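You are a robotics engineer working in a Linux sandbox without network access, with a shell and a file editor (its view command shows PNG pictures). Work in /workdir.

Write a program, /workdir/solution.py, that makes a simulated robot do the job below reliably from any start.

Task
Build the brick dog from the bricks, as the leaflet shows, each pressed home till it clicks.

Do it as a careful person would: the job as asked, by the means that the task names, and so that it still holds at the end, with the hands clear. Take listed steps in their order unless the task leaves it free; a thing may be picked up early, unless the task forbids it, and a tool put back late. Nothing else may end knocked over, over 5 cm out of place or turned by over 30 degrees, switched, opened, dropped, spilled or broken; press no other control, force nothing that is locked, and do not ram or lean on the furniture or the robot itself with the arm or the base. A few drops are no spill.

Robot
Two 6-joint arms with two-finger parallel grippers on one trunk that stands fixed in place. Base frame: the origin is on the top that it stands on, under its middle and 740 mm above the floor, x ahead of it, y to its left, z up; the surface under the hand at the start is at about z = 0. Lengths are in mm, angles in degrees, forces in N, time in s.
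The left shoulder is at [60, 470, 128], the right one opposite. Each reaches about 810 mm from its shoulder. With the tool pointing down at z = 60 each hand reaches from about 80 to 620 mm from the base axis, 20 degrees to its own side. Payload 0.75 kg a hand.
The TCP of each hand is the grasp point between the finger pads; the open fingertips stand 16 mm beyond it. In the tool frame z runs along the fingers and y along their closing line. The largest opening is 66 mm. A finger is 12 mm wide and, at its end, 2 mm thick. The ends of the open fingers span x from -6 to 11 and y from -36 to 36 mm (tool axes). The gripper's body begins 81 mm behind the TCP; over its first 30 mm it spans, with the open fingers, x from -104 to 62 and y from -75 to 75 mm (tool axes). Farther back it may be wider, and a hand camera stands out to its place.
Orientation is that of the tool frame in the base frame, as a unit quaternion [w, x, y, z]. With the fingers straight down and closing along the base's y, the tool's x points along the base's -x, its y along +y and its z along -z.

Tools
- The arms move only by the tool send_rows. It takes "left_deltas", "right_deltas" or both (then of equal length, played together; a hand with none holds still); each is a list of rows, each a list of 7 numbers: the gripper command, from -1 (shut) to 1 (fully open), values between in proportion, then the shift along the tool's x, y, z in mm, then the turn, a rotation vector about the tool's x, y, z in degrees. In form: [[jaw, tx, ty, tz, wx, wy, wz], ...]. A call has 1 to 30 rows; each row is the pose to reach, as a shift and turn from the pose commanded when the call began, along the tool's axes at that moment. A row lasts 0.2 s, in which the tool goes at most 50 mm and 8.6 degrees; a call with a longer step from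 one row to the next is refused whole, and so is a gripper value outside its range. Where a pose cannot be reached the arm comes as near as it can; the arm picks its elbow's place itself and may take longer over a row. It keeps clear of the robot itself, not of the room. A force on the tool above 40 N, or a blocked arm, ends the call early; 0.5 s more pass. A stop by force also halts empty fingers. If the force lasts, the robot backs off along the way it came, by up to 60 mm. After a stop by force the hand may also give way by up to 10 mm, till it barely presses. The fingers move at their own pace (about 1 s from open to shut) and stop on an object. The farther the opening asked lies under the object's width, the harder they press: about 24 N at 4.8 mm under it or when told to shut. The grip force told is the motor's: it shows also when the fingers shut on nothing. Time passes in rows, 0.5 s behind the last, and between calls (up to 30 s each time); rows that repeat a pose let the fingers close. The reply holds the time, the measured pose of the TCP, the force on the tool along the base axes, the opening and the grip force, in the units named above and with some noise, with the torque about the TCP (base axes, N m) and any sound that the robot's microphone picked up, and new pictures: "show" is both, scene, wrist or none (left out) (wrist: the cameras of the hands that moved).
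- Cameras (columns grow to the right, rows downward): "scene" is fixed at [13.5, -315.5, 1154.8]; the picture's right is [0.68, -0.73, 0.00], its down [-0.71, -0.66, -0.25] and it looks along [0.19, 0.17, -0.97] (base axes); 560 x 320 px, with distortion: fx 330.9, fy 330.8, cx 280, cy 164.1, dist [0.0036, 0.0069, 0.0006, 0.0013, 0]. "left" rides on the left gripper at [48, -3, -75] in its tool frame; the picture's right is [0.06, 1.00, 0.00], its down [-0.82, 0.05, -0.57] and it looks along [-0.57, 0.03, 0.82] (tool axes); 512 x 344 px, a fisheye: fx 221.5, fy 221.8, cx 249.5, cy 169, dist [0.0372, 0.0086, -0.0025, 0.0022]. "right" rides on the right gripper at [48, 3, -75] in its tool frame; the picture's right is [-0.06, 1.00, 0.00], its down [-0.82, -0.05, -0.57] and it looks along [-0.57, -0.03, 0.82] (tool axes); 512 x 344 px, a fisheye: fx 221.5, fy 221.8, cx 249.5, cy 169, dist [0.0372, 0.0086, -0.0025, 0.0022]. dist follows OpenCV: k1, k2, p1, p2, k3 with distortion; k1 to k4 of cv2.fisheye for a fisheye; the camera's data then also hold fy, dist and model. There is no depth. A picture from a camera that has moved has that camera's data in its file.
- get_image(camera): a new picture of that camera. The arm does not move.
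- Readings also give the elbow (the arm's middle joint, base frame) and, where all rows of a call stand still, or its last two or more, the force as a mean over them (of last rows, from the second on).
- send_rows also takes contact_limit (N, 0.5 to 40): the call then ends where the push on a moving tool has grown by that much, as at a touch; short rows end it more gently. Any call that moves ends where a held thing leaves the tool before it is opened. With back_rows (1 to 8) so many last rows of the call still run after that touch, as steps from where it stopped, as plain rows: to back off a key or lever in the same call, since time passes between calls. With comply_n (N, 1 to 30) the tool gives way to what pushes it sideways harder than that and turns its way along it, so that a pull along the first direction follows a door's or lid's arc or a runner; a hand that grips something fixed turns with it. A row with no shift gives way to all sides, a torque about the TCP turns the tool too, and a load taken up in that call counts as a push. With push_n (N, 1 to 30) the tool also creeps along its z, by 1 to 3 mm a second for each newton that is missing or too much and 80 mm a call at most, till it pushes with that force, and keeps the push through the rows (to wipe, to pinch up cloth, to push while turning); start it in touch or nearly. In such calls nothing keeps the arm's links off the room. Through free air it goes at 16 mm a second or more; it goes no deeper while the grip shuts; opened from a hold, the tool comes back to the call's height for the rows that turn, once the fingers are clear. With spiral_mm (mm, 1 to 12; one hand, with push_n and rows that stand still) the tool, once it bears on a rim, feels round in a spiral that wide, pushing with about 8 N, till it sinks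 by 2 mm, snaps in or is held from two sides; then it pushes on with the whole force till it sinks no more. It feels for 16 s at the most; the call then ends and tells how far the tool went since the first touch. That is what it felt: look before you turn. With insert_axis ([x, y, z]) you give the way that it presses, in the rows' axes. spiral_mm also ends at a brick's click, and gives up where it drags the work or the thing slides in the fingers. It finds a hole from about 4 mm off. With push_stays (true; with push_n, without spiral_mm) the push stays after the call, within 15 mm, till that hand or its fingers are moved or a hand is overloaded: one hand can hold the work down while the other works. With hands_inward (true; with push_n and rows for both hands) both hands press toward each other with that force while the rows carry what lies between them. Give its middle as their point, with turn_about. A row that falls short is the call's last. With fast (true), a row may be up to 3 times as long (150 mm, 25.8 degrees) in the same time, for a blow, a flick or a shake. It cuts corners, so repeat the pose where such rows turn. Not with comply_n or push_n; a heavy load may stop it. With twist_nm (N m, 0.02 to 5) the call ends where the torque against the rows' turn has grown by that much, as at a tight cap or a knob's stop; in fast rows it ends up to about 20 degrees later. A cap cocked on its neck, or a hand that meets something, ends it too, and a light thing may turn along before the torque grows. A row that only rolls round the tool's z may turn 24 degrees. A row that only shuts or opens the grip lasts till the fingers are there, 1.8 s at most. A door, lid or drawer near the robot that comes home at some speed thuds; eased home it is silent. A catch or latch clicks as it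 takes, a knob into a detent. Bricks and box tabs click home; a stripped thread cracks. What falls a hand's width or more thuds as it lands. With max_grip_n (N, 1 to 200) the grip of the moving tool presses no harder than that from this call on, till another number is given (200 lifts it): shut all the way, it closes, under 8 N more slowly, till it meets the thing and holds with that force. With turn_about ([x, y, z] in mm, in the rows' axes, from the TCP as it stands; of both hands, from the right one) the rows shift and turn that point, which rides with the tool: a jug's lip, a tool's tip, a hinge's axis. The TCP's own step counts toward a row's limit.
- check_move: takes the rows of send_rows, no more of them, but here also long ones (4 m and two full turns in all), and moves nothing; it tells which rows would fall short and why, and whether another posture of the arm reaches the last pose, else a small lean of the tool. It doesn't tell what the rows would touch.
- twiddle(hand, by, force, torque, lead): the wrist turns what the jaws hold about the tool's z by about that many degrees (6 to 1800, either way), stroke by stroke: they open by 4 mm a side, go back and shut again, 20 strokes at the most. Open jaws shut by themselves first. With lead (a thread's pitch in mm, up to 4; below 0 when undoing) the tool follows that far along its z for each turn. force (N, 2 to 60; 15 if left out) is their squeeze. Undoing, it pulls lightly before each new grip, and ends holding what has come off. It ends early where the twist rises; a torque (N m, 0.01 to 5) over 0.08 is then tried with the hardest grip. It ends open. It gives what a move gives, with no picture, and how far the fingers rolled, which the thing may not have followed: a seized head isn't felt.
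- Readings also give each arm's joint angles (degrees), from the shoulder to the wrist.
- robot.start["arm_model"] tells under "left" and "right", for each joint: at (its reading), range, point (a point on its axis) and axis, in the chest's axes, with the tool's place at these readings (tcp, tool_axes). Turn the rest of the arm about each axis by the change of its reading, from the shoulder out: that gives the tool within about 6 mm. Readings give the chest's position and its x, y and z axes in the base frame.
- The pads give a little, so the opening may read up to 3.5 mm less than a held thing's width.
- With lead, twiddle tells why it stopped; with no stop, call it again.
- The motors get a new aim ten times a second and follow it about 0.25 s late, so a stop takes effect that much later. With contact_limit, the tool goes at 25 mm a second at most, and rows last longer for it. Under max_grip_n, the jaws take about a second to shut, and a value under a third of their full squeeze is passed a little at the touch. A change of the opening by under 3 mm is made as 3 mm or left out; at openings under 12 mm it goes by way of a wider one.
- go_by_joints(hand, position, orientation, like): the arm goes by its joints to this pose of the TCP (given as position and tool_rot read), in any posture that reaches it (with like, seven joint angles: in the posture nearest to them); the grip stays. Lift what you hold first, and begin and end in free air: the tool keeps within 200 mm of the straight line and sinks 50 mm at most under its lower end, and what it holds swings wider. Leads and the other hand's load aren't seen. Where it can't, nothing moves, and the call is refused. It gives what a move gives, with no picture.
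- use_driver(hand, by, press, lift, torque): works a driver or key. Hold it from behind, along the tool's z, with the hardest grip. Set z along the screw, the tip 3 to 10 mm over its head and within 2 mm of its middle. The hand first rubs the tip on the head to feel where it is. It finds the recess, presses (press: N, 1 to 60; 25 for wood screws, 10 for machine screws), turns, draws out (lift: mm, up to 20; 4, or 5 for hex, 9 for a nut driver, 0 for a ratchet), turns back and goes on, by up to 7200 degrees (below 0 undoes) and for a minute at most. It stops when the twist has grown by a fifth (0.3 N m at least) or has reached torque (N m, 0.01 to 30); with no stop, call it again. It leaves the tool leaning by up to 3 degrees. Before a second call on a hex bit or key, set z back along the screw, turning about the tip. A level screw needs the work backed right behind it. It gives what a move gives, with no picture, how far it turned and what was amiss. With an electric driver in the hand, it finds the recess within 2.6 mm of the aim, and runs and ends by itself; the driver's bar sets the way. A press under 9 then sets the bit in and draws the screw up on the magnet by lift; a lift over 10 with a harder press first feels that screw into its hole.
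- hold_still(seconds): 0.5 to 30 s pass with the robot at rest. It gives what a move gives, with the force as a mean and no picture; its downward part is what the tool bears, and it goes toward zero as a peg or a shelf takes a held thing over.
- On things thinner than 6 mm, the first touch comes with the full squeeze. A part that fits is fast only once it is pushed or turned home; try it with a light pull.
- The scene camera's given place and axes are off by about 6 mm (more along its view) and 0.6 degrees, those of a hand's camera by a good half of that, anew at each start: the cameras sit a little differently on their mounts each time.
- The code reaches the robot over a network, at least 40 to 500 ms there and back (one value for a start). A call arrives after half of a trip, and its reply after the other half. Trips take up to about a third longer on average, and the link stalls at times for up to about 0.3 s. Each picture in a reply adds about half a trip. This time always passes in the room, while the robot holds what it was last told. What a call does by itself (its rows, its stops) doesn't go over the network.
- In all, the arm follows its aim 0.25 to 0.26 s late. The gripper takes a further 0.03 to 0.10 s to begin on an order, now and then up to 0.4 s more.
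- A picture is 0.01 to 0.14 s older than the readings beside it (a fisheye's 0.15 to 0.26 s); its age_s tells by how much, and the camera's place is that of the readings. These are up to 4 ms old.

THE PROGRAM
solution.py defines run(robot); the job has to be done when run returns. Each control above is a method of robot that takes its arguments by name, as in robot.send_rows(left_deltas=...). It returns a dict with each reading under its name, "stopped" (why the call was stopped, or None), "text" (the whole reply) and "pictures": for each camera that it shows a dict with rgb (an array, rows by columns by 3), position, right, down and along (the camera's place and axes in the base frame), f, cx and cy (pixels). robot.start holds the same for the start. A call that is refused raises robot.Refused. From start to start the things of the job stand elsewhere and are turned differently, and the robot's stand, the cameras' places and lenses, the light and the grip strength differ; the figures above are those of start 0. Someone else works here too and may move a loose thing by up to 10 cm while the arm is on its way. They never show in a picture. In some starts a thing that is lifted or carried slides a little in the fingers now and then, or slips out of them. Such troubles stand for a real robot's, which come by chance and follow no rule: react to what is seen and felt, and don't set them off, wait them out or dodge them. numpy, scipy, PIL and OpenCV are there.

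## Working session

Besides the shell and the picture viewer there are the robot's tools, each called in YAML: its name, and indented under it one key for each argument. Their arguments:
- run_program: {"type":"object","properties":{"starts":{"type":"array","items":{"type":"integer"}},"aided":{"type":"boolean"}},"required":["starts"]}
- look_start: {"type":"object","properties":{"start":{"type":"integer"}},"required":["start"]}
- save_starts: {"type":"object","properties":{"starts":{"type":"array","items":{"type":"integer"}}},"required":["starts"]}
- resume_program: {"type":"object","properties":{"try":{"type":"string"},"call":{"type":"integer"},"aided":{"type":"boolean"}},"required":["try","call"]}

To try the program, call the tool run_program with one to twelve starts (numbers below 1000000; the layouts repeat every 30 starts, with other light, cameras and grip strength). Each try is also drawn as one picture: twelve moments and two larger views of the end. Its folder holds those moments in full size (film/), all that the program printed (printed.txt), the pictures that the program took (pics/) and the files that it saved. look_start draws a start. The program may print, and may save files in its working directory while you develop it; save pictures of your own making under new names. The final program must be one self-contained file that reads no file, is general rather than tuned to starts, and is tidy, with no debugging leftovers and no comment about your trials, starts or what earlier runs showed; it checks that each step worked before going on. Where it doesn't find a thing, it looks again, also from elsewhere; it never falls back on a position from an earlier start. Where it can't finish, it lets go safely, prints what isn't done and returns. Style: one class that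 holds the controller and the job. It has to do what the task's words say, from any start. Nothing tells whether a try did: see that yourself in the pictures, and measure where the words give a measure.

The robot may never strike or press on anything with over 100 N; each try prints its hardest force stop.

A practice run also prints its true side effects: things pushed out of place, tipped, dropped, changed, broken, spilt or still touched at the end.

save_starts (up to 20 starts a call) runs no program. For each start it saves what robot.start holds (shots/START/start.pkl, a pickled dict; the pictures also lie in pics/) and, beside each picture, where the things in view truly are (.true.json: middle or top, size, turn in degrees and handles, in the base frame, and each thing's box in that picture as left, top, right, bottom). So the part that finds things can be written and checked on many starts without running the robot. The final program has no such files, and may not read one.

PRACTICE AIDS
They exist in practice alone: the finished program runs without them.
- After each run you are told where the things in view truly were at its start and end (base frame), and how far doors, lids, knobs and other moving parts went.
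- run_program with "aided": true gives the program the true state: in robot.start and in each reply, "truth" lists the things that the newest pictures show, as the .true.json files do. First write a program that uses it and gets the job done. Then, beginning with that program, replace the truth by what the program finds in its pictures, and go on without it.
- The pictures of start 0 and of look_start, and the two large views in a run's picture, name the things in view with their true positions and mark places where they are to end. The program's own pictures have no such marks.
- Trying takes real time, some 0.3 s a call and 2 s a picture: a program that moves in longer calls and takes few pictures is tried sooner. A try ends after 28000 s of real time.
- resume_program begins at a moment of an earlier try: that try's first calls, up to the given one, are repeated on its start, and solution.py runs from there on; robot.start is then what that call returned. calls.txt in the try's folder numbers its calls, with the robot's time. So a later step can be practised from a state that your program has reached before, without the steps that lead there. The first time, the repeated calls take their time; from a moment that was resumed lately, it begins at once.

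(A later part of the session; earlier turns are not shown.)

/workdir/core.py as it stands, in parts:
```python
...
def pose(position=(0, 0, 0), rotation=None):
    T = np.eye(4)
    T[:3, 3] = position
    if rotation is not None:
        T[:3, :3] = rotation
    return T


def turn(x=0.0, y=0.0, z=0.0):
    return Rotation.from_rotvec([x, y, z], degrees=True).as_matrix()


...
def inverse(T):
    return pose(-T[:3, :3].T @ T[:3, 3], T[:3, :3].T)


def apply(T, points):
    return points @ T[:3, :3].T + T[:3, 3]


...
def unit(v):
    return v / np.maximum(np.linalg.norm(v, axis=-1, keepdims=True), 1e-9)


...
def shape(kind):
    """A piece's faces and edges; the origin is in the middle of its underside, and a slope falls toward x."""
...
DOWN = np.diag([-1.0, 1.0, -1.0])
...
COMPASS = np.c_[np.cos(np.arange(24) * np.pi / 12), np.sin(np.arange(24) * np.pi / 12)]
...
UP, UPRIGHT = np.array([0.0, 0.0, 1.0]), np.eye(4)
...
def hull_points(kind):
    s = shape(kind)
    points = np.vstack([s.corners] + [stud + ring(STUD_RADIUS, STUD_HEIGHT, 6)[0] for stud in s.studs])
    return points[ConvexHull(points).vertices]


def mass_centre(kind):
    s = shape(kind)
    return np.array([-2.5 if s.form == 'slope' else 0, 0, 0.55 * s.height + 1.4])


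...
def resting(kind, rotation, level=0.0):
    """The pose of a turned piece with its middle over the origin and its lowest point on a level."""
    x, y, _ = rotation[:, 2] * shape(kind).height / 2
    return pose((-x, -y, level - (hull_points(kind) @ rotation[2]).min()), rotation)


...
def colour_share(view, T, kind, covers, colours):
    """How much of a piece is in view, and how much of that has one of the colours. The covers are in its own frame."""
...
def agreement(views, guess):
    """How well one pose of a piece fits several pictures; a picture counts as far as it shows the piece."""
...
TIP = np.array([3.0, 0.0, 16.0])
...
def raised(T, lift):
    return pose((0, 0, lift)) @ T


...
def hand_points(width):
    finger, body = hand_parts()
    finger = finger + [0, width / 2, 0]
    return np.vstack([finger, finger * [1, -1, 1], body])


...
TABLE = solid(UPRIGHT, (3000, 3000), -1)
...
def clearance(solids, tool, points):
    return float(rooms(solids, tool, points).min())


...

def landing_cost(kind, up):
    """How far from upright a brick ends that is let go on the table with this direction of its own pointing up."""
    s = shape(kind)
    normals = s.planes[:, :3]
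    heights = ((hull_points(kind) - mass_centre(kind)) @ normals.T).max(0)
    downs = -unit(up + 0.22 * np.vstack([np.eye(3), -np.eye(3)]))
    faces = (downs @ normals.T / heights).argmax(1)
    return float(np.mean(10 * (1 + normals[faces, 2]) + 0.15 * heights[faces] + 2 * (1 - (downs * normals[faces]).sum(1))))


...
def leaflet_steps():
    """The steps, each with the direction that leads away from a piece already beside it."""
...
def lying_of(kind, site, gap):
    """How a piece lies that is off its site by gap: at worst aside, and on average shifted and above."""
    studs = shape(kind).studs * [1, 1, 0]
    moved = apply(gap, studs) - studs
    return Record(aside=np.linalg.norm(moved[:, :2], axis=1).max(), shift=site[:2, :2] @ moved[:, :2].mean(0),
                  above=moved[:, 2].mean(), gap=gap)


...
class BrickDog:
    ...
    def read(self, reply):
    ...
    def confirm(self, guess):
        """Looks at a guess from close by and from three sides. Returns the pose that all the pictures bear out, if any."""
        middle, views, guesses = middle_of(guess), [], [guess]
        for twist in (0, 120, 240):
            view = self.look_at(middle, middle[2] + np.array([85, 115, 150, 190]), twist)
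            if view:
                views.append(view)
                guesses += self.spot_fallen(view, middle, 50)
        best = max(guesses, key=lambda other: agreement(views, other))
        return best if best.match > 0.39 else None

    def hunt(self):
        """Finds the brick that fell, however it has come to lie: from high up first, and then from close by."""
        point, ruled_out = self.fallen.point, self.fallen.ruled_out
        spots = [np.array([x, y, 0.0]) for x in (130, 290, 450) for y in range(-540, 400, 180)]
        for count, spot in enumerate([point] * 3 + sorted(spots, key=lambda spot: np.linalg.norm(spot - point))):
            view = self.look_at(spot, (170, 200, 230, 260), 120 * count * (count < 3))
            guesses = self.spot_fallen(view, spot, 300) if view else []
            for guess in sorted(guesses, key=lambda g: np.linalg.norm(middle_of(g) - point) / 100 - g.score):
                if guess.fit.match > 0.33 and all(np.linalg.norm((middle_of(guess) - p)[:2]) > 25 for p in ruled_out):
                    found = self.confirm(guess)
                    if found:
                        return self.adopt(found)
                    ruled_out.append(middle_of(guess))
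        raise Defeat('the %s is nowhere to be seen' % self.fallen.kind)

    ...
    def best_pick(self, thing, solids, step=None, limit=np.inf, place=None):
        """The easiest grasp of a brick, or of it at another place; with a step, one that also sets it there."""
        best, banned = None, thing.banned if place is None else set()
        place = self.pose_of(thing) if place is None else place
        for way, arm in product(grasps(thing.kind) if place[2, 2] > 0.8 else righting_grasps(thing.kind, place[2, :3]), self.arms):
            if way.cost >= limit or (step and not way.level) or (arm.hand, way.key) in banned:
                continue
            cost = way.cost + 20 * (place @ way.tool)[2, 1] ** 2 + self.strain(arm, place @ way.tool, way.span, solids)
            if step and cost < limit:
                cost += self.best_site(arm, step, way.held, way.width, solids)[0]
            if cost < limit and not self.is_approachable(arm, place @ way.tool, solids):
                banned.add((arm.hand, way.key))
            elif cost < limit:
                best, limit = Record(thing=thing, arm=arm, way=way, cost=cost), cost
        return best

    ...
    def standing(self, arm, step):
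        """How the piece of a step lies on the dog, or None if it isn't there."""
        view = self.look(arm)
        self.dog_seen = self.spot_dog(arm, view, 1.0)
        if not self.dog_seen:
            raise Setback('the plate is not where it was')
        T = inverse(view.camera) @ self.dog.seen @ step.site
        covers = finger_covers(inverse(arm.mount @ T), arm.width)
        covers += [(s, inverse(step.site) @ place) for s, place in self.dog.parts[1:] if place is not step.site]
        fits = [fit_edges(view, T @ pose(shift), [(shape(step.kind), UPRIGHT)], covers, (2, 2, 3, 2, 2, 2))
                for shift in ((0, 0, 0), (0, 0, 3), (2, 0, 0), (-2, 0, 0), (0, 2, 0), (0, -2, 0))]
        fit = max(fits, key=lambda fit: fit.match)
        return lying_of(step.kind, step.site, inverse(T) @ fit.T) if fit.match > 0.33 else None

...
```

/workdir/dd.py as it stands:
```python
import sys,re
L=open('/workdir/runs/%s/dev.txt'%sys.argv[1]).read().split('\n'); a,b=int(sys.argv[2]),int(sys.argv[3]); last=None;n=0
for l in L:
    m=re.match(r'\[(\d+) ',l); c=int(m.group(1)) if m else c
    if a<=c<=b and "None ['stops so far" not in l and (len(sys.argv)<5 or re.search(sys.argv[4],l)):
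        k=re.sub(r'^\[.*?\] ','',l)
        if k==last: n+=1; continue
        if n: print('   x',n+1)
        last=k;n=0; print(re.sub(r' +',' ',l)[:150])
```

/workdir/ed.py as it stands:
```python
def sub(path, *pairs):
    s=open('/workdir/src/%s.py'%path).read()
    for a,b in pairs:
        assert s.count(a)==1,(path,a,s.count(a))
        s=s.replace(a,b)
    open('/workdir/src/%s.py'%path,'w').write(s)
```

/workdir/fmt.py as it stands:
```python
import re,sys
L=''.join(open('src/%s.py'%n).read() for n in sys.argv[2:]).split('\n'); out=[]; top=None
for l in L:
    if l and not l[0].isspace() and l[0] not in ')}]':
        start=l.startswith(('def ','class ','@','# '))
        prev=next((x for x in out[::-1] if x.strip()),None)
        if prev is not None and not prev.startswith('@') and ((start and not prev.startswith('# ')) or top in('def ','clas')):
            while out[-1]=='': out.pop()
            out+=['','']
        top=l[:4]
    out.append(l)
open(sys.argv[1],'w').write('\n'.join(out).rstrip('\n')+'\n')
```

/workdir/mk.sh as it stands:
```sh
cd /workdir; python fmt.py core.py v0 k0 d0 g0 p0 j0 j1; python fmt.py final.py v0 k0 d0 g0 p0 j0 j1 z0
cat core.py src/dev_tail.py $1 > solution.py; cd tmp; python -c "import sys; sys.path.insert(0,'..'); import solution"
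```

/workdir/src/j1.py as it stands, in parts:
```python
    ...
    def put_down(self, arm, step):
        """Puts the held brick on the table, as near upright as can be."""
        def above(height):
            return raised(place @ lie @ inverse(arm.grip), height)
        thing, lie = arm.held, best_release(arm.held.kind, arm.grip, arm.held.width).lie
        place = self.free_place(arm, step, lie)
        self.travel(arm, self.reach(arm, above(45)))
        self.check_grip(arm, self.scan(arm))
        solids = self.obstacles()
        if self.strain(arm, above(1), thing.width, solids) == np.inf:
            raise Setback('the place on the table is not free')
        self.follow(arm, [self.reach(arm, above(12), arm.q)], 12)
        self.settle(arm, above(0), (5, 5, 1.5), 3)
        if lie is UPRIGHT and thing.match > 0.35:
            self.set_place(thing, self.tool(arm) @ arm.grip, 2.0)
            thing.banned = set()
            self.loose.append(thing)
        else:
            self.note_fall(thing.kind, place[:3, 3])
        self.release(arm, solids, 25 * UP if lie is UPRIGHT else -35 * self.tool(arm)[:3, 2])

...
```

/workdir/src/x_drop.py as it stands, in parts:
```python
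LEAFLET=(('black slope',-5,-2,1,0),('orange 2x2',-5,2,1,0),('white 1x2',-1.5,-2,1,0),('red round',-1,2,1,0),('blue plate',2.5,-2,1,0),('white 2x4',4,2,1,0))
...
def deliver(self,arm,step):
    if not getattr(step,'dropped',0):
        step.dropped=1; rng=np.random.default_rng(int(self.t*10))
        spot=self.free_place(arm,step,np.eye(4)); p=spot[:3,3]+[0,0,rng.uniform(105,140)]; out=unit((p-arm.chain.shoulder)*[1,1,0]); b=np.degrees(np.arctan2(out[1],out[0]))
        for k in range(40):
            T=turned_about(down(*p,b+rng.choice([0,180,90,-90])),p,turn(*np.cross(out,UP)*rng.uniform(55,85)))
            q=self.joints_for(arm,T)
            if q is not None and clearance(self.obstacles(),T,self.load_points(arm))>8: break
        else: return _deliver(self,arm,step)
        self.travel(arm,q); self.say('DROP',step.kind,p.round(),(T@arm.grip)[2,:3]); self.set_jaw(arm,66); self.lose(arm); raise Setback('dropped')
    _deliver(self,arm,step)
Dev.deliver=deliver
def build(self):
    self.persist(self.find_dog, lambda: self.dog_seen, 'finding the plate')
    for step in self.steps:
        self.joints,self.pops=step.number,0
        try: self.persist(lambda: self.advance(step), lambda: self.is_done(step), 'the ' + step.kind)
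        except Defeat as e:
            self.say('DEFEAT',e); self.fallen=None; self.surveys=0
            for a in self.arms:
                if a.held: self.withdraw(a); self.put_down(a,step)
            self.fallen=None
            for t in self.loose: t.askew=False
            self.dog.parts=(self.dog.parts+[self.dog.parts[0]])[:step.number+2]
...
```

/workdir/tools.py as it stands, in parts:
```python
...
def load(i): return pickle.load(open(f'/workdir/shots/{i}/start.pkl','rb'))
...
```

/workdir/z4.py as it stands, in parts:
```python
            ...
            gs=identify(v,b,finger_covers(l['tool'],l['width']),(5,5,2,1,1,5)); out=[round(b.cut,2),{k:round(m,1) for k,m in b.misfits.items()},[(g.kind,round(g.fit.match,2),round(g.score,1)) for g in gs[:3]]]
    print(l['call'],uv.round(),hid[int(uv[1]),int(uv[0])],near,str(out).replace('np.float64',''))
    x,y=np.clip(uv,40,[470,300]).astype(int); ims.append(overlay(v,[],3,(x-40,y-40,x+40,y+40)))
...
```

View /workdir/tmp/a.png

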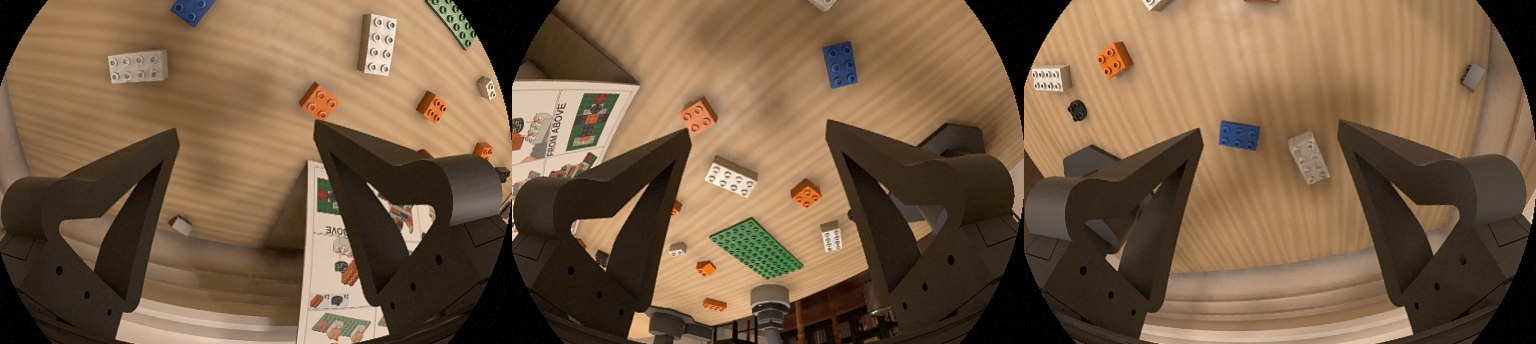

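```bash
cd /workdir && python - <<'E'
from ed import sub
s=open('src/g0.py').read()
a=s.index('def landing_cost(')
s=s[:a]+'''def landing_cost(kind, up, drop=0.0):
    """How far from upright a brick ends that is let go over the table with this direction of its own pointing up.
    One that lands on its side with energy to spare may roll on to its studs."""
    s = shape(kind)
    normals, points = s.planes[:, :3], hull_points(kind) - mass_centre(kind)
    heights = (points @ normals.T).max(0)
    downs = -unit(up + 0.25 * np.vstack([np.eye(3), -np.eye(3)]))
    faces = (downs @ normals.T / heights).argmax(1)
    cost, height = 10 * (1 + normals[faces, 2]), heights[faces]
    spare, barrier = drop - (points @ up).min() - height, np.hypot(height, s.height - mass_centre(kind)[2]) - height
    return float(np.mean(cost + (cost > 1) * (20 - cost) * np.clip((spare + 0.1) / barrier / 3, 0, 0.8)))

def best_release(kind, grip, width):
    """The pose over the table in which to let go of a held brick so that it ends as near upright as the hand allows."""
    hand, options = apply(inverse(grip), hand_points(width + 10)), []
    margins = 0.05 * np.clip(TIP[2] - hand_points(width + 10)[:, 2], 0, 120) - 0.5
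    if (hand[:, 2] - margins).min() > -1:
        return Record(lie=UPRIGHT, cost=0.0)
    for pitch, roll in [(p, 0) for p in range(-81, 82, 3)] + [(0, r) for r in range(-60, 61, 6) if r]:
        lie = resting(kind, DOWN @ turn(y=pitch, x=roll) @ grip[:3, :3])
        drop = max(0, (margins - apply(lie, hand)[:, 2]).max())
        cost = landing_cost(kind, lie[2, :3], drop) + (drop / 12) ** 2 + (pitch / 70) ** 2 + (roll / 40) ** 2
        options.append(Record(lie=raised(lie, drop), cost=cost))
    return min(options, key=lambda option: option.cost)

@lru_cache(64)
def righting_grasps(kind, up):
    """Ways to hold a brick that has fallen over; first those from which the hand can turn it farthest back."""
    s, points, up, ways = shape(kind), hull_points(kind), unit(np.array(up)), []
    axes = {'box': np.eye(3), 'slope': np.eye(3)[1:], 'round': np.vstack([np.c_[COMPASS[:12], np.zeros(12)], UP])}[s.form]
    middle = np.array([-6.5 if s.form == 'slope' else 0, 0, s.height / 2])
    for (index, axis), sign, pitch, aside in product(enumerate(axes), (1, -1), range(-48, 49, 8), (0, 1)[:1 + (s.form == 'box')]):
        along = points @ axis
        if np.ptp(along) > 50 or abs(axis @ up) > (0.14 if s.form == 'round' and not axis[2] else 0.5):
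            continue
        across, ahead = sign * axis, -unit(up - (up @ axis) * axis)
        forth = np.cross(across, ahead)
        rotation = np.c_[forth, across, ahead] @ turn(y=pitch)
        centre = middle + axis * ((along.min() + along.max()) / 2 - middle @ axis)
        centre = centre - forth * aside * np.sign(pitch) * np.clip(np.ptp(points @ forth) / 2 - 9, 0, 20)
        lowest = (points @ up).min() + 2 + 4 * abs(np.sin(np.radians(pitch)))
        centre = centre + up * max(0, lowest - (centre + 3 * rotation[:, 2]) @ up)
        tool = pose(centre, rotation) @ pose(3 * UP - TIP)
        cost = best_release(kind, inverse(tool), np.ptp(along)).cost + (pitch / 40) ** 2 + 0.3 * aside
        ways.append(Record(tool=tool, held=tool, width=np.ptp(along), span=np.ptp(along) + 2, cost=2 * cost, level=False,
                           key=(index, sign, pitch, aside)))
    return sorted(ways, key=lambda way: way.cost)
'''
open('src/g0.py','w').write(s)
sub('j1',("righting_grasps(thing.kind, place[2, :3])","righting_grasps(thing.kind, tuple(place[2, :3]))"),
("for x in (130, 290, 450) for y in range(-540, 400, 180)]","for x in (130, 290, 450, 600) for y in range(-540, 400, 180)]"),
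('''        return best if best.match > 0.39 else None''','''        return best if agreement(views, best) > 2.4 and best.match > 0.38 else None'''),
('''        return lying_of(step.kind, step.site, inverse(T) @ fit.T) if fit.match > 0.33 else None''',
'''        _, share = colour_share(view, fit.T, step.kind, covers, [shape(step.kind).colour])
        return lying_of(step.kind, step.site, inverse(T) @ fit.T) if fit.match > 0.33 and share > 0.4 else None'''))
E
sh mk.sh; cat > t.py <<'E'
from core import *
import time
np.set_printoptions(suppress=True,precision=2)
for kind in ['orange 2x2','white 2x4','white 2x8','orange 2x3','white 1x2','blue plate','black round','red round','black slope']:
    for up in [(0,0,-1),(1,0,0),(-1,0,0),(0,1,0)]+[(-.7,0,-.71)]*('slope' in kind):
        if up==(-1,0,0) and 'slope' not in kind or up[2]==0 and shape(kind).height<10: continue
        t=time.time(); W=righting_grasps(kind,up); T=resting(kind,Rotation.align_vectors([[0,0,1]],[up])[0].as_matrix())
        for w in W:
            if clearance([TABLE],raised(T@w.tool,2),hand_points(w.span+8))>2.5: break
        r=best_release(kind,inverse(w.tool),w.width); H=r.lie@w.tool
        print(kind,up,w.key,'%.1f'%w.cost,'lie',r.lie[2,:3],'drop %.0f'%apply(r.lie,hull_points(kind))[:,2].min(),'hand z',H[2,:3],'UP' if r.lie is UPRIGHT else '','%.1fs'%(time.time()-t))
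E
python t.py
```

```text
orange 2x2 (0, 0, -1) (0, 1, 32, 0) 23.6 lie [ 0.    1.   -0.02] drop 0 hand z [-0.84  0.   -0.54]  0.6s
orange 2x2 (1, 0, 0) (1, 1, -16, 0) 0.8 lie [0.66 0.   0.75] drop 0 hand z [ 0.54  0.   -0.84]  0.5s
orange 2x2 (0, 1, 0) (0, 1, 16, 0) 0.8 lie [0.   0.66 0.75] drop 0 hand z [-0.54  0.   -0.84]  0.5s
white 2x4 (0, 0, -1) (1, 1, 40, 1) 11.1 lie [-0.88  0.    0.47] drop 0 hand z [-0.98  0.   -0.21]  0.3s
white 2x4 (1, 0, 0) (1, 1, -8, 0) 0.4 lie [0.82 0.   0.57] drop 0 hand z [ 0.45  0.   -0.89]  0.6s
white 2x4 (0, 1, 0) (2, 1, -16, 0) 3.2 lie [0.18 0.64 0.74] drop 0 hand z [-0.    0.74 -0.67]  0.3s
white 2x8 (0, 0, -1) (1, 1, 40, 0) 4.3 lie [-0.91  0.    0.42] drop 0 hand z [-0.97  0.   -0.26]  0.3s
white 2x8 (1, 0, 0) (1, 1, -8, 0) 0.2 lie [0.9  0.   0.44] drop 0 hand z [ 0.31  0.   -0.95]  0.6s
white 2x8 (0, 1, 0) (2, 1, -16, 0) 3.2 lie [0.18 0.64 0.74] drop 0 hand z [-0.    0.74 -0.67]  0.3s
orange 2x3 (0, 0, -1) (1, 1, 40, 1) 18.1 lie [-0.88  0.    0.47] drop 9 hand z [-0.98  0.   -0.21]  0.6s
orange 2x3 (1, 0, 0) (1, 1, -8, 0) 0.5 lie [0.75 0.   0.66] drop 0 hand z [ 0.54  0.   -0.84]  0.6s
orange 2x3 (0, 1, 0) (0, 1, 16, 0) 0.8 lie [0.   0.66 0.75] drop 0 hand z [-0.54  0.   -0.84]  0.6s
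white 1x2 (0, 0, -1) (0, 1, 32, 0) 23.6 lie [ 0.    1.   -0.02] drop 0 hand z [-0.84  0.   -0.54]  0.6s
white 1x2 (1, 0, 0) (1, -1, 16, 0) 1.5 lie [0.34 0.   0.94] drop 0 hand z [-0.81  0.   -0.59]  0.6s
white 1x2 (0, 1, 0) (0, 1, 16, 0) 0.8 lie [0.   0.66 0.75] drop 0 hand z [-0.54  0.   -0.84]  0.6s
blue plate (0, 0, -1) (1, 1, 40, 1) 7.0 lie [-0.88  0.    0.47] drop 12 hand z [-0.98  0.   -0.21]  0.6s
black round (0, 0, -1) (2, 1, 40, 0) 17.1 lie [-0.46  0.8   0.37] drop 22 hand z [-0.95  0.   -0.31]  1.8s
red round (0, 0, -1) (4, -1, 32, 0) 23.0 lie [ 0.87 -0.5  -0.02] drop 0 hand z [-0.84 -0.   -0.54]  1.8s
red round (1, 0, 0) (6, 1, -16, 0) 0.8 lie [ 0.66 -0.    0.75] drop 0 hand z [ 0.54  0.   -0.84]  0.3s
red round (0, 1, 0) (0, 1, 16, 0) 0.8 lie [0.   0.66 0.75] drop 0 hand z [-0.54  0.   -0.84]  0.3s
black slope (0, 0, -1) (0, -1, 40, 0) 24.2 lie [1.   0.   0.02] drop 0 hand z [-0.78  0.   -0.63]  0.2s
black slope (1, 0, 0) (0, -1, 8, 0) 0.9 lie [0.6 0.  0.8] drop 0 hand z [-0.71  0.   -0.71]  0.3s
black slope (-1, 0, 0) (0, 1, 16, 0) 0.7 lie [-0.69  0.    0.72] drop 0 hand z [-0.5   0.   -0.87]  0.3s
black slope (0, 1, 0) (1, 1, -16, 0) 3.2 lie [0.18 0.64 0.74] drop 0 hand z [-0.    0.74 -0.67]  0.2s
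black slope (-0.7, 0, -0.71) (0, 1, 32, 0) 2.7 lie [-0.69  0.    0.73] drop 0 hand z [-0.87  0.   -0.5 ]  0.1s
```

```bash
cd /workdir && python - <<'E'
from ed import sub
sub('g0',("def best_release(kind, grip, width):","def best_release(kind, grip, width, most=81):"),("for p in range(-81, 82, 3)]","for p in range(-most, most + 1, 3)]"))
sub('j1',('''        thing, lie = arm.held, best_release(arm.held.kind, arm.grip, arm.held.width).lie
''','''        thing = arm.held
        lie = best_release(thing.kind, arm.grip, thing.width, max(45, 81 - int(12 * thing.failures))).lie
'''))
s=open('src/x_drop.py').read().split('\n')
s[1]="""VARIANTS=((('black slope',-5,-2,1,0),('orange 2x2',-5,2,1,0),('white 1x2',-1.5,-2,1,0),('white 2x4',4,2,1,0),('blue plate',3.5,2,4,0),('red round',-1,2,1,0)),
(('white 2x8',0,2,1,0),('black round',-3,2,4,0),('black 2x3',-4.5,-2,1,0),('orange 2x4',4,-2,1,0),('orange slope',2,2,4,0),('blue plate',3.5,-2,4,0)))"""
s[2]=''
s='\n'.join(s).replace("def build(self):\n","def build(self):\n    global LEAFLET\n    LEAFLET=VARIANTS[int(self.robot.start['left_position'][0]*10)%2]; self.steps=leaflet_steps()\n    for s in self.steps: s.overhangs=False\n").replace("uniform(105,140)","uniform(100,115)")
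open('src/x_drop.py','w').write(s)
E
sh mk.sh src/x_drop.py; python - <<'E'
import pickle
for i in range(30): print(i,int(pickle.load(open(f'/workdir/shots/{i}/start.pkl','rb'))['left_position'][0]*10)%2,end='; ')
E
```

```text
0 0; 1 0; 2 0; 3 0; 4 1; 5 0; 6 1; 7 0; 8 1; 9 1; 10 1; 11 0; 12 0; 13 1; 14 1; 15 0; 16 0; 17 0; 18 1; 19 0; 20 0; 21 1; 22 0; 23 0; 24 1; 25 0; 26 0; 27 0; 28 1; 29 1; 
```

run_program:
  starts: [1,6,23,14]
  aided: true

```text
start 1: the program ran to its end; ended at 1308 s after 432 calls; force stops 0; side effects: none; picture: runs/037_start1/film.png
truly, at the start (base frame, mm): green base plate middle [322.0, -6.0, 5.0], turned -93.0 degrees; white two-by-four brick middle [179.0, -53.0, 12.0], turned -53.0 degrees; white two-by-four brick middle [424.0, -215.0, 12.0], turned 106.0 degrees; red round brick middle [326.0, -209.0, 12.0], turned -128.0 degrees; orange two-by-two brick middle [258.0, -372.0, 12.0], turned -96.0 degrees; orange two-by-two brick middle [181.0, -171.0, 12.0], turned 37.0 degrees; white two-by-eight brick middle [492.0, 328.0, 12.0], turned -110.0 degrees; orange two-by-two brick middle [115.0, -186.0, 12.0], turned 105.0 degrees; black two-by-three brick middle [443.0, -87.0, 12.0], turned -13.0 degrees; orange two-by-three brick middle [331.0, 231.0, 12.0], turned 55.0 degrees; orange two-by-two sloped brick middle [242.0, 160.0, 12.0], turned -127.0 degrees; blue two-by-three building plate middle [99.0, -268.0, 5.0], turned 138.0 degrees; white one-by-two brick middle [364.0, 306.0, 12.0], turned 171.0 degrees; white two-by-four brick middle [230.0, -469.0, 12.0], turned 177.0 degrees; orange two-by-four brick middle [193.0, 300.0, 12.0], turned -77.0 degrees; black round plate middle [419.0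, -414.0, 5.0], turned -66.0 degrees
truly, at the end (base frame, mm): green base plate middle [324.0, -5.0, 5.0], turned -92.0 degrees; white two-by-four brick middle [295.0, 60.0, 18.0], turned 88.0 degrees; white two-by-four brick middle [424.0, -215.0, 12.0], turned 106.0 degrees; red round brick middle [292.0, -20.0, 18.0], turned -93.0 degrees; orange two-by-two brick middle [258.0, -372.0, 12.0], turned -96.0 degrees; orange two-by-two brick middle [181.0, -171.0, 12.0], turned 37.0 degrees; white two-by-eight brick middle [492.0, 328.0, 12.0], turned -110.0 degrees; orange two-by-two brick middle [289.0, -84.0, 18.0], turned -2.0 degrees; black two-by-three brick middle [443.0, -87.0, 12.0], turned -13.0 degrees; orange two-by-three brick middle [331.0, 231.0, 12.0], turned 55.0 degrees; orange two-by-two sloped brick middle [242.0, 160.0, 12.0], turned -127.0 degrees; blue two-by-three building plate middle [295.0, 52.0, 31.0], turned 88.0 degrees; white one-by-two brick middle [355.0, -31.0, 18.0], turned 178.0 degrees; white two-by-four brick middle [230.0, -469.0, 12.0], turned 177.0 degrees; orange two-by-four brick middle [193.0, 300.0, 12.0], turned -77.0 degrees; black round plate middle [419.0, -414.0, 5.0], turned -66.0 degrees
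The dog is built, and every piece has been pressed home.
parts 6 joints 6 sounds 5 t 1308.0 cpu 132

start 6: the program ran to its end; ended at 1363 s after 409 calls; force stops 0; side effects: none; picture: runs/037_start6/film.png
truly, at the start (base frame, mm): green base plate middle [311.0, -112.0, 5.0], turned -88.0 degrees; white two-by-four brick middle [471.0, -307.0, 12.0], turned -94.0 degrees; white two-by-four brick middle [507.0, -454.0, 12.0], turned -38.0 degrees; red round brick middle [244.0, -517.0, 12.0], turned 116.0 degrees; orange two-by-two brick middle [352.0, -245.0, 12.0], turned -110.0 degrees; orange two-by-two brick middle [405.0, -504.0, 12.0], turned -49.0 degrees; white two-by-eight brick middle [405.0, 107.0, 12.0], turned -111.0 degrees; orange two-by-two brick middle [463.0, -63.0, 12.0], turned 41.0 degrees; black two-by-three brick middle [178.0, 12.0, 12.0], turned 96.0 degrees; orange two-by-three brick middle [319.0, 41.0, 12.0], turned -109.0 degrees; orange two-by-two sloped brick middle [303.0, 345.0, 12.0], turned -16.0 degrees; blue two-by-three building plate middle [281.0, -265.0, 5.0], turned 120.0 degrees; white one-by-two brick middle [392.0, -30.0, 12.0], turned 56.0 degrees; white two-by-four brick middle [282.0, -366.0, 12.0], turned 112.0 degrees; orange two-by-four brick middle [568.0, 195.0, 12.0], turned 79.0 degrees; black round plate middle [157.0, -190.0, 5.0], turned -128.0 degrees
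truly, at the end (base frame, mm): 
The dog is built, and every piece has been pressed home.
parts 6 joints 5 sounds 3 t 1362.5 cpu 217

start 23: the program ran to its end; ended at 1011 s after 348 calls; force stops 0; side effects: beagle on the floor; picture: runs/037_start23/film.png
truly, at the start (base frame, mm): green base plate middle [320.0, -101.0, 5.0], turned -89.0 degrees; white two-by-four brick middle [378.0, -343.0, 12.0], turned 14.0 degrees; white two-by-four brick middle [426.0, -266.0, 12.0], turned -107.0 degrees; red round brick middle [207.0, -206.0, 12.0], turned -4.0 degrees; orange two-by-two brick middle [212.0, -120.0, 12.0], turned 14.0 degrees; orange two-by-two brick middle [235.0, -425.0, 12.0], turned -178.0 degrees; white two-by-eight brick middle [275.0, 75.0, 12.0], turned -138.0 degrees; orange two-by-two brick middle [420.0, -8.0, 12.0], turned 99.0 degrees; black two-by-three brick middle [372.0, 157.0, 12.0], turned -94.0 degrees; orange two-by-three brick middle [379.0, 57.0, 12.0], turned -67.0 degrees; orange two-by-two sloped brick middle [359.0, 231.0, 12.0], turned -39.0 degrees; blue two-by-three building plate middle [294.0, -530.0, 5.0], turned 138.0 degrees; white one-by-two brick middle [191.0, 297.0, 12.0], turned 81.0 degrees; white two-by-four brick middle [263.0, -318.0, 12.0], turned 140.0 degrees; orange two-by-four brick middle [292.0, 190.0, 12.0], turned 93.0 degrees; black round plate middle [428.0, -177.0, 5.0], turned -78.0 degrees
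truly, at the end (base frame, mm): green base plate middle [320.0, -103.0, 5.0], turned -88.0 degrees; white two-by-four brick middle [411.0, -402.0, 12.0], turned 111.0 degrees; white two-by-four brick middle [286.0, -40.0, 18.0], turned -88.0 degrees; red round brick middle [288.0, -120.0, 18.0], turned 2.0 degrees; orange two-by-two brick middle [212.0, -120.0, 12.0], turned 14.0 degrees; orange two-by-two brick middle [235.0, -425.0, 12.0], turned -178.0 degrees; white two-by-eight brick middle [275.0, 75.0, 12.0], turned -138.0 degrees; orange two-by-two brick middle [420.0, -8.0, 12.0], turned 99.0 degrees; black two-by-three brick middle [372.0, 157.0, 12.0], turned -94.0 degrees; orange two-by-three brick middle [379.0, 57.0, 12.0], turned -67.0 degrees; orange two-by-two sloped brick middle [359.0, 231.0, 12.0], turned -39.0 degrees; blue two-by-three building plate middle [286.0, -48.0, 31.0], turned -88.0 degrees; white one-by-two brick middle [353.0, -126.0, 18.0], turned 2.0 degrees; white two-by-four brick middle [263.0, -318.0, 12.0], turned 140.0 degrees; orange two-by-four brick middle [292.0, 190.0, 12.0], turned 93.0 degrees; black round plate middle [428.0, -177.0, 5.0], turned -78.0 degrees
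The dog is built, and every piece has been pressed home.
parts 6 joints 6 sounds 5 t 1011.3 cpu 102

start 14: the program ran to its end; ended at 2008 s after 691 calls; force stops 1, the hardest at 42 N; side effects: pressed on wallx- with the arm or base; picture: runs/037_start14/film.png
truly, at the start (base frame, mm): green base plate middle [153.0, 16.0, 5.0], turned 92.0 degrees; white two-by-four brick middle [425.0, 102.0, 12.0], turned 116.0 degrees; white two-by-four brick middle [317.0, -322.0, 12.0], turned -69.0 degrees; red round brick middle [403.0, -276.0, 12.0], turned 140.0 degrees; orange two-by-two brick middle [509.0, -354.0, 12.0], turned 109.0 degrees; orange two-by-two brick middle [243.0, -113.0, 12.0], turned 137.0 degrees; white two-by-eight brick middle [391.0, -41.0, 12.0], turned 155.0 degrees; orange two-by-two brick middle [318.0, -169.0, 12.0], turned -82.0 degrees; black two-by-three brick middle [431.0, 215.0, 12.0], turned -170.0 degrees; orange two-by-three brick middle [232.0, 383.0, 12.0], turned -4.0 degrees; orange two-by-two sloped brick middle [87.0, 337.0, 12.0], turned 34.0 degrees; blue two-by-three building plate middle [191.0, -312.0, 5.0], turned 48.0 degrees; white one-by-two brick middle [283.0, 149.0, 12.0], turned 58.0 degrees; white two-by-four brick middle [269.0, 2.0, 12.0], turned -138.0 degrees; orange two-by-four brick middle [215.0, 183.0, 12.0], turned 81.0 degrees; black round plate middle [243.0, -192.0, 5.0], turned 164.0 degrees
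truly, at the end (base frame, mm): green base plate middle [153.0, 15.0, 5.0], turned 92.0 degrees; white two-by-four brick middle [440.0, 123.0, 12.0], turned 147.0 degrees; white two-by-four brick middle [317.0, -322.0, 12.0], turned -69.0 degrees; red round brick middle [403.0, -276.0, 12.0], turned 140.0 degrees; orange two-by-two brick middle [509.0, -354.0, 12.0], turned 109.0 degrees; orange two-by-two brick middle [243.0, -113.0, 12.0], turned 137.0 degrees; white two-by-eight brick middle [437.0, 54.0, 12.0], turned -58.0 degrees; orange two-by-two brick middle [318.0, -169.0, 12.0], turned -82.0 degrees; black two-by-three brick middle [393.0, -97.0, 17.0], turned 16.0 degrees; orange two-by-three brick middle [232.0, 383.0, 12.0], turned -4.0 degrees; orange two-by-two sloped brick middle [314.0, 153.0, 6.0], turned 75.0 degrees; blue two-by-three building plate middle [350.0, -3.0, 5.0], turned 89.0 degrees; white one-by-two brick middle [282.0, 150.0, 12.0], turned 61.0 degrees; white two-by-four brick middle [251.0, -17.0, 12.0], turned -134.0 degrees; orange two-by-four brick middle [182.0, 81.0, 18.0], turned -88.0 degrees; black round plate middle [124.0, -36.0, 16.0], turned -94.0 degrees
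The dog is built, and every piece has been pressed home.
parts 6 joints 5 sounds 1 t 2007.5 cpu 295
```

```bash
cd /workdir; for r in runs/037_*; do echo $r; python dd.py $(basename $r) 0 5000 'DROP|CONFIRM|FLIP|DONE|DEFEAT|SETB|STRAY|Trace|stopped|Error' | sed 's/array//g; s/np.float64//; s/pushes.*//; s/\.[0-9]*\([] ]\)/\1/g' | cut -c1-100; done
```

```text
runs/037_start1
[39 104] DROP black slope [130 80 107] [-0 -0 0]
[40 107] SETBACK dropped
[48 143] CONFIRM [130 -45 25] NO
[63 212] CONFIRM [ 117 -193 15] NO
[97 342] CONFIRM [335 471 11] NO
[101 362] CONFIRM [500 460 9 ] NO
[112 413] DEFEAT the black slope is nowhere to be seen
[122 444] DROP orange 2x2 [ 230 -260 107] [-0 -0 0 ]
[123 446] SETBACK dropped
[129 472] CONFIRM [ 315 -146 10] [ 315 -147 11 ] [-0 0 1 -0] False
[163 550] DONE 1 orange 2x2 
[174 587] DROP white 1x2 [130 80 113] [-0 0 0 ]
[175 589] SETBACK dropped
[180 613] CONFIRM [156 129 7] [156 129 9] [-1 -0 0 9] False
[187 631] put down white 1x2 ('FLIP', ([-0.32, 0 , 0.95, 2 ]), 0.5)
[188 636] SETBACK the place on the table is not free
[188 636] put down white 1x2 ('FLIP', ([-0.34, 0 , 0.94, 2]), 0.7)
[200 679] CONFIRM [136 62 12] [137 61 13] [ 0 -0 1 1] False
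[222 738] DONE 2 white 1x2 
[241 776] DROP white 2x4 [150 0 113] [-0 0 0]
[242 778] SETBACK dropped
[247 802] CONFIRM [149 41 13] [150 40 12 ] [-0 0 -1 23] False
[255 829] put down white 2x4 ('FLIP', ([-0.92, 0.01, 0.39, 29]), (7.3))
[267 874] CONFIRM [194 75 13] [194 75 12] [0 0 1 0] False
[295 920] DONE 3 white 2x4 
[321 954] DROP blue plate [170 20 103] [0 0 0 ]
[322 955] SETBACK dropped
[325 968] CONFIRM [-37 -27 20 ] NO
[329 988] CONFIRM [193 70 6] [193 71 3] [ 0 0 -1 8] False
[339 1018] put down blue plate ('FLIP', ([-0.89, -0 , 0.46, 33]), (2.2))
[341 1028] SETBACK the place on the table is not free
[341 1028] put down blue plate ('FLIP', ([-0.95, -0.01, 0 , 25 ]), (4.2))
[354 1082] CONFIRM [163 64 4] [163 64 4] [-0 0 1 -0] False
[391 1183] DONE 4 blue plate 
[401 1214] DROP red round [ 290 -220 107] [-0 -0 0]
[402 1216] SETBACK dropped
[407 1241] CONFIRM [ 214 -233 11] [ 214 -232 11] [ 0 -0 1 0] False
[431 1303] DONE 5 red round 
runs/037_start14
[36 101] DROP white 2x8 [390 -20 111] [ 0 -0 0 ]
[37 102] SETBACK dropped
[45 140] CONFIRM [429 57 23] [422 67 12] [-0 0 -1 24] False
[46 148] SETBACK there is no way to grasp the white 2x8
   x 27
[81 288] DEFEAT gave up on the white 2x8
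[91 319] DROP black round [ 150 -180 113] [ 0 -0 0]
[92 321] SETBACK dropped
[97 344] CONFIRM [ 153 -236 4] [ 152 -234 5] [ 0 0 -1 10] False
[105 369] put down black round ('FLIP', ([ 0 , 0.46, 0.39, 37]), (7.8))
[114 432] reply ['the right upper arm leant on something, up to 51 N', 'hardest press of base, trunk
[126 474] CONFIRM [ 123 -171 2] [ 123 -170 3] [ 0 0 1 -0] False
[158 544] SETBACK the black round has come off again
[182 644] CONFIRM [383 103 16] NO
[187 660] reply ['the right upper arm leant on something, up to 57 N', 'hardest press of base, trunk
[190 666] reply ['the right upper arm leant on something, up to 62 N', 'hardest press of base, trunk
[193 672] reply ['the right upper arm leant on something, up to 54 N', 'hardest press of base, trunk
[196 679] reply ['the right upper arm leant on something, up to 59 N', 'hardest press of base, trunk
[200 689] reply ['the right upper arm leant on something, up to 59 N', 'hardest press of base, trunk
[204 699] reply ['the right upper arm leant on something, up to 112 N', 'hardest press of base, trun
[208 712] reply ['the right upper arm leant on something, up to 66 N', 'hardest press of base, trunk
[211 720] reply ['the right upper arm leant on something, up to 46 N', 'hardest press of base, trunk
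[213 724] reply ['the right upper arm leant on something, up to 53 N', 'hardest press of base, trunk
[216 729] reply ['the right upper arm leant on something, up to 58 N', 'hardest press of base, trunk
[219 736] reply ['the right upper arm leant on something, up to 97 N', 'hardest press of base, trunk
[222 744] reply ['the right upper arm leant on something, up to 61 N', 'hardest press of base, trunk
[226 753] reply ['the right upper arm leant on something, up to 66 N', 'hardest press of base, trunk
[230 763] reply ['the right upper arm leant on something, up to 62 N', 'hardest press of base, trunk
[234 775] reply ['the right upper arm leant on something, up to 61 N', 'hardest press of base, trunk
[237 782] reply ['the right upper arm leant on something, up to 46 N', 'hardest press of base, trunk
[239 785] reply ['the right upper arm leant on something, up to 52 N', 'hardest press of base, trunk
[241 788] reply ['the right upper arm leant on something, up to 54 N', 'hardest press of base, trunk
[243 793] reply ['the right upper arm leant on something, up to 120 N', 'hardest press of base, trun
[245 798] reply ['the right upper arm leant on something, up to 51 N', 'hardest press of base, trunk
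[248 806] reply ['the right upper arm leant on something, up to 52 N', 'hardest press of base, trunk
[251 814] reply ['the right upper arm leant on something, up to 63 N', 'hardest press of base, trunk
[254 824] reply ['the right upper arm leant on something, up to 98 N', 'hardest press of base, trunk
[257 830] reply ['the right upper arm leant on something, up to 47 N', 'hardest press of base, trunk
[259 834] reply ['the right upper arm leant on something, up to 53 N', 'hardest press of base, trunk
[261 837] reply ['the right upper arm leant on something, up to 57 N', 'hardest press of base, trunk
[263 841] reply ['the right upper arm leant on something, up to 44 N', 'hardest press of base, trunk
[266 847] reply ['the right upper arm leant on something, up to 64 N', 'hardest press of base, trunk
[269 855] reply ['the right upper arm leant on something, up to 53 N', 'hardest press of base, trunk
[272 863] reply ['the right upper arm leant on something, up to 68 N', 'hardest press of base, trunk
[275 873] reply ['the right upper arm leant on something, up to 48 N', 'hardest press of base, trunk
[277 876] reply ['the right upper arm leant on something, up to 49 N', 'hardest press of base, trunk
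[307 982] DEFEAT the black round is nowhere to be seen
[318 1021] DROP black 2x3 [350 -20 106] [-0 0 0]
[319 1022] SETBACK dropped
[328 1068] CONFIRM [449 40 18] [452 39 12 ] [-0 -0 -1 23] False
[329 1075] SETBACK there is no way to grasp the black 2x3
   x 27
[367 1231] DEFEAT gave up on the black 2x3
[375 1256] DROP orange 2x4 [350 100 106] [-0 0 0 ]
[376 1258] SETBACK dropped
[381 1281] CONFIRM [316 75 32] [313 65 10 ] [-0 -0 -1 22] False
[395 1335] put down orange 2x4 ('FLIP', ([-0.89, 0 , 0.45, 38]), (4.8))
[407 1380] CONFIRM [351 107 16] [347 109 16] [-0 1 0 16] False
[414 1400] put down orange 2x4 ('FLIP', ([ 0.19, 0.64, 0.74, 16]), 1.4)
[427 1446] CONFIRM [355 88 16] [357 87 16] [-0 1 0 16] False
[435 1468] put down orange 2x4 ('FLIP', ([ 0.16, 0.64, 0.75, 15]), 1.4)
[447 1510] CONFIRM [359 52 11] [360 51 12] [ 0 -0 -1 24] False
[454 1528] put down orange 2x4 ('FLIP', ([ 0.94, 0.01, 0.35, 30]), 7.2)
[466 1574] CONFIRM [365 122 12] [365 123 12 ] [-0 -0 1 0] False
[474 1596] reply ['hardest press of base, trunk or arm so far: 118 N', 'stopped in row 3 (left hand)
[474 1596] SETBACK a move was stopped
[508 1657] DONE 3 orange 2x4 
[581 1691] DROP orange slope [350 100 105] [-0 -0 -0]
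[582 1693] SETBACK dropped
[587 1716] CONFIRM [317 156 19] [314 155 7] [-0 0 -0 14] True
[588 1722] SETBACK there is no way to grasp the orange slope
   x 27
[622 1854] DEFEAT gave up on the orange slope
[636 1884] DROP blue plate [ 90 -180 109] [0 0 0]
[637 1886] SETBACK dropped
[638 1887] reply ['the right upper arm leant on something, up to 44 N', 'hardest press of base, trun
[638 1887] SETBACK a move was stopped
[639 1889] reply ['the right upper arm leant on something, up to 54 N', 'hardest press of base, trun
[639 1889] SETBACK a move was stopped
[640 1890] reply ['the right upper arm leant on something, up to 56 N', 'hardest press of base, trun
[640 1890] SETBACK a move was stopped
[641 1891] reply ['the right upper arm leant on something, up to 56 N', 'hardest press of base, trun
[641 1891] SETBACK a move was stopped
[642 1893] reply ['the right upper arm leant on something, up to 49 N', 'hardest press of base, trun
[642 1893] SETBACK a move was stopped
[643 1894] reply ['the right upper arm leant on something, up to 50 N', 'hardest press of base, trun
[643 1894] SETBACK a move was stopped
[644 1896] reply ['the right upper arm leant on something, up to 49 N', 'hardest press of base, trun
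[644 1896] SETBACK a move was stopped
[645 1897] reply ['the right upper arm leant on something, up to 50 N', 'hardest press of base, trun
[645 1897] SETBACK a move was stopped
[646 1899] reply ['the right upper arm leant on something, up to 55 N', 'hardest press of base, trun
[646 1899] SETBACK a move was stopped
[647 1900] reply ['the right upper arm leant on something, up to 57 N', 'hardest press of base, trun
[647 1900] SETBACK a move was stopped
[648 1902] reply ['the right upper arm leant on something, up to 54 N', 'hardest press of base, trun
[648 1902] SETBACK a move was stopped
[649 1903] reply ['the right upper arm leant on something, up to 49 N', 'hardest press of base, trun
[649 1903] SETBACK a move was stopped
[650 1904] reply ['the right upper arm leant on something, up to 51 N', 'hardest press of base, trun
[650 1904] SETBACK a move was stopped
[651 1906] reply ['the right upper arm leant on something, up to 54 N', 'hardest press of base, trun
[651 1906] SETBACK a move was stopped
[652 1907] reply ['the right upper arm leant on something, up to 67 N', 'hardest press of base, trun
[652 1907] SETBACK a move was stopped
[653 1909] reply ['the right upper arm leant on something, up to 65 N', 'hardest press of base, trun
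[653 1909] SETBACK a move was stopped
[654 1910] reply ['the right upper arm leant on something, up to 49 N', 'hardest press of base, trun
[654 1910] SETBACK a move was stopped
[655 1912] reply ['the right upper arm leant on something, up to 50 N', 'hardest press of base, trun
[655 1912] SETBACK a move was stopped
[656 1913] reply ['the right upper arm leant on something, up to 51 N', 'hardest press of base, trun
[656 1913] SETBACK a move was stopped
[657 1915] reply ['the right upper arm leant on something, up to 52 N', 'hardest press of base, trun
[657 1915] SETBACK a move was stopped
[658 1916] reply ['the right upper arm leant on something, up to 49 N', 'hardest press of base, trun
[658 1916] SETBACK a move was stopped
[659 1918] reply ['the right upper arm leant on something, up to 50 N', 'hardest press of base, trun
[659 1918] SETBACK a move was stopped
[660 1919] reply ['the right upper arm leant on something, up to 54 N', 'hardest press of base, trun
[660 1919] SETBACK a move was stopped
[661 1921] reply ['the right upper arm leant on something, up to 52 N', 'hardest press of base, trun
[661 1921] SETBACK a move was stopped
[662 1922] reply ['the right upper arm leant on something, up to 51 N', 'hardest press of base, trun
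[662 1922] SETBACK a move was stopped
[663 1924] reply ['the right upper arm leant on something, up to 50 N', 'hardest press of base, trun
[663 1924] SETBACK a move was stopped
[664 1926] reply ['the right upper arm leant on something, up to 45 N', 'hardest press of base, trun
[665 1928] reply ['the right upper arm leant on something, up to 56 N', 'hardest press of base, trun
[666 1930] reply ['the right upper arm leant on something, up to 34 N', 'hardest press of base, trun
[676 1965] CONFIRM [ 99 -123 4] [ 99 -123 4] [ 0 -0 1 -0] False
[683 1987] DEFEAT gave up on the blue plate
runs/037_start23
[36 98] DROP black slope [ 90 120 100] [0 0 0]
[37 100] SETBACK dropped
[43 128] CONFIRM [202 68 9] [207 63 11] [ 0 -0 1 -0] False
[65 177] DONE 0 black slope 
[78 203] DROP orange 2x2 [ 90 -120 113] [0 0 0]
[79 204] SETBACK dropped
[134 422] DEFEAT the orange 2x2 is nowhere to be seen
[143 447] DROP white 1x2 [150 -20 109] [0 0 0]
[144 449] SETBACK dropped
[151 478] CONFIRM [157 -85 12] [157 -84 12] [ 0 -0 1 0] False
[174 533] DONE 2 white 1x2 
[182 556] DROP white 2x4 [ 370 -400 113] [0 0 0]
[183 558] SETBACK dropped
[188 579] CONFIRM [ 353 -331 14 ] [ 358 -329 8] [ 0 -0 -1 20] False
[197 602] put down white 2x4 ('FLIP', ([ 0.88, 0 , 0.48, 46]), (6.8))
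[211 650] CONFIRM [ 406 -402 14] [ 411 -401 11] [0 0 1 0] False
[242 719] DONE 3 white 2x4 
[252 748] DROP blue plate [ 90 -160 101] [ 0 -0 0]
[253 750] SETBACK dropped
[259 775] CONFIRM [ 90 -127 6] [ 91 -128 3] [-0 0 -1 8] False
[266 794] put down blue plate ('FLIP', ([ 0.96, -0.01, 0.29, 27]), (4.3))
[281 847] CONFIRM [ 78 -144 3] [ 78 -144 5] [0 0 1 0] False
[307 905] DONE 4 blue plate 
[315 927] DROP red round [ 150 -240 101] [0 0 0]
[316 929] SETBACK dropped
[322 956] CONFIRM [ 251 -135 14 ] [ 251 -135 10] [-0 -0 1 -1] False
[347 1007] DONE 5 red round 
runs/037_start6
[59 154] SETBACK the plate is not where it was
   x 14
[86 245] DEFEAT gave up on the white 2x8
[94 269] DROP black round [ 170 -200 111] [-0 0 0]
[95 270] SETBACK dropped
[100 294] CONFIRM [ 164 -188 2] [ 164 -188 2] [-0 -0 -1 7] False
[106 326] SETBACK there is no way to grasp the black round
   x 25
[135 484] DEFEAT gave up on the black round
[143 507] DROP black 2x3 [150 0 110] [-0 0 0]
[144 510] SETBACK dropped
[151 539] CONFIRM [115 65 15] [114 64 15] [ 0 1 -0 15] False
[157 557] SETBACK 1 is not a number from -1 to 1
   x 4
[179 622] put down black 2x3 ('FLIP', ([ 0.15, 0 , 0.79, 13]), 1.8)
[194 677] CONFIRM [158 6 9] [158 7 8] [-0 -0 1 -3] False
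[219 736] DONE 2 black 2x3 
[222 746] STRAY False [ 1 -0 12 -0 -0 -0] go
[231 775] DROP orange 2x4 [150 0 108] [ 0 -0 0]
[232 777] SETBACK dropped
[237 799] CONFIRM [210 55 9 ] [209 55 6] [-0 -0 -1 18] False
[255 866] put down orange 2x4 ('FLIP', ([-0 , -0.01, 0.44, 28]), 4.2)
[271 924] CONFIRM [169 -1 12] [169 -1 11] [ 0 0 1 -0] False
[296 981] DONE 3 orange 2x4 
[306 1009] DROP orange slope [150 0 111] [ 0 -0 0]
[307 1011] SETBACK dropped
[314 1042] CONFIRM [ 192 -109 9] [ 193 -110 5] [-0 0 -0 12] False
[321 1063] put down orange slope ('FLIP', ([-0.69, -0.01, 0.73, 11]), 0.7)
[334 1106] CONFIRM [155 -57 18] [155 -56 8] [-0 -0 1 -3] False
[354 1152] DONE 4 orange slope 
[362 1174] DROP blue plate [170 -60 109] [-0 0 0]
[363 1176] SETBACK dropped
[368 1198] CONFIRM [166 -97 4] [165 -97 1] [-0 -0 -1 6] False
[373 1219] SETBACK there is no way to grasp the blue plate
   x 18
[397 1323] STRAY True [-0 -1 -3 0 3 -3] go
[401 1330] SETBACK there is no way to grasp the blue plate
   x 7
[407 1355] DEFEAT gave up on the blue plate
```

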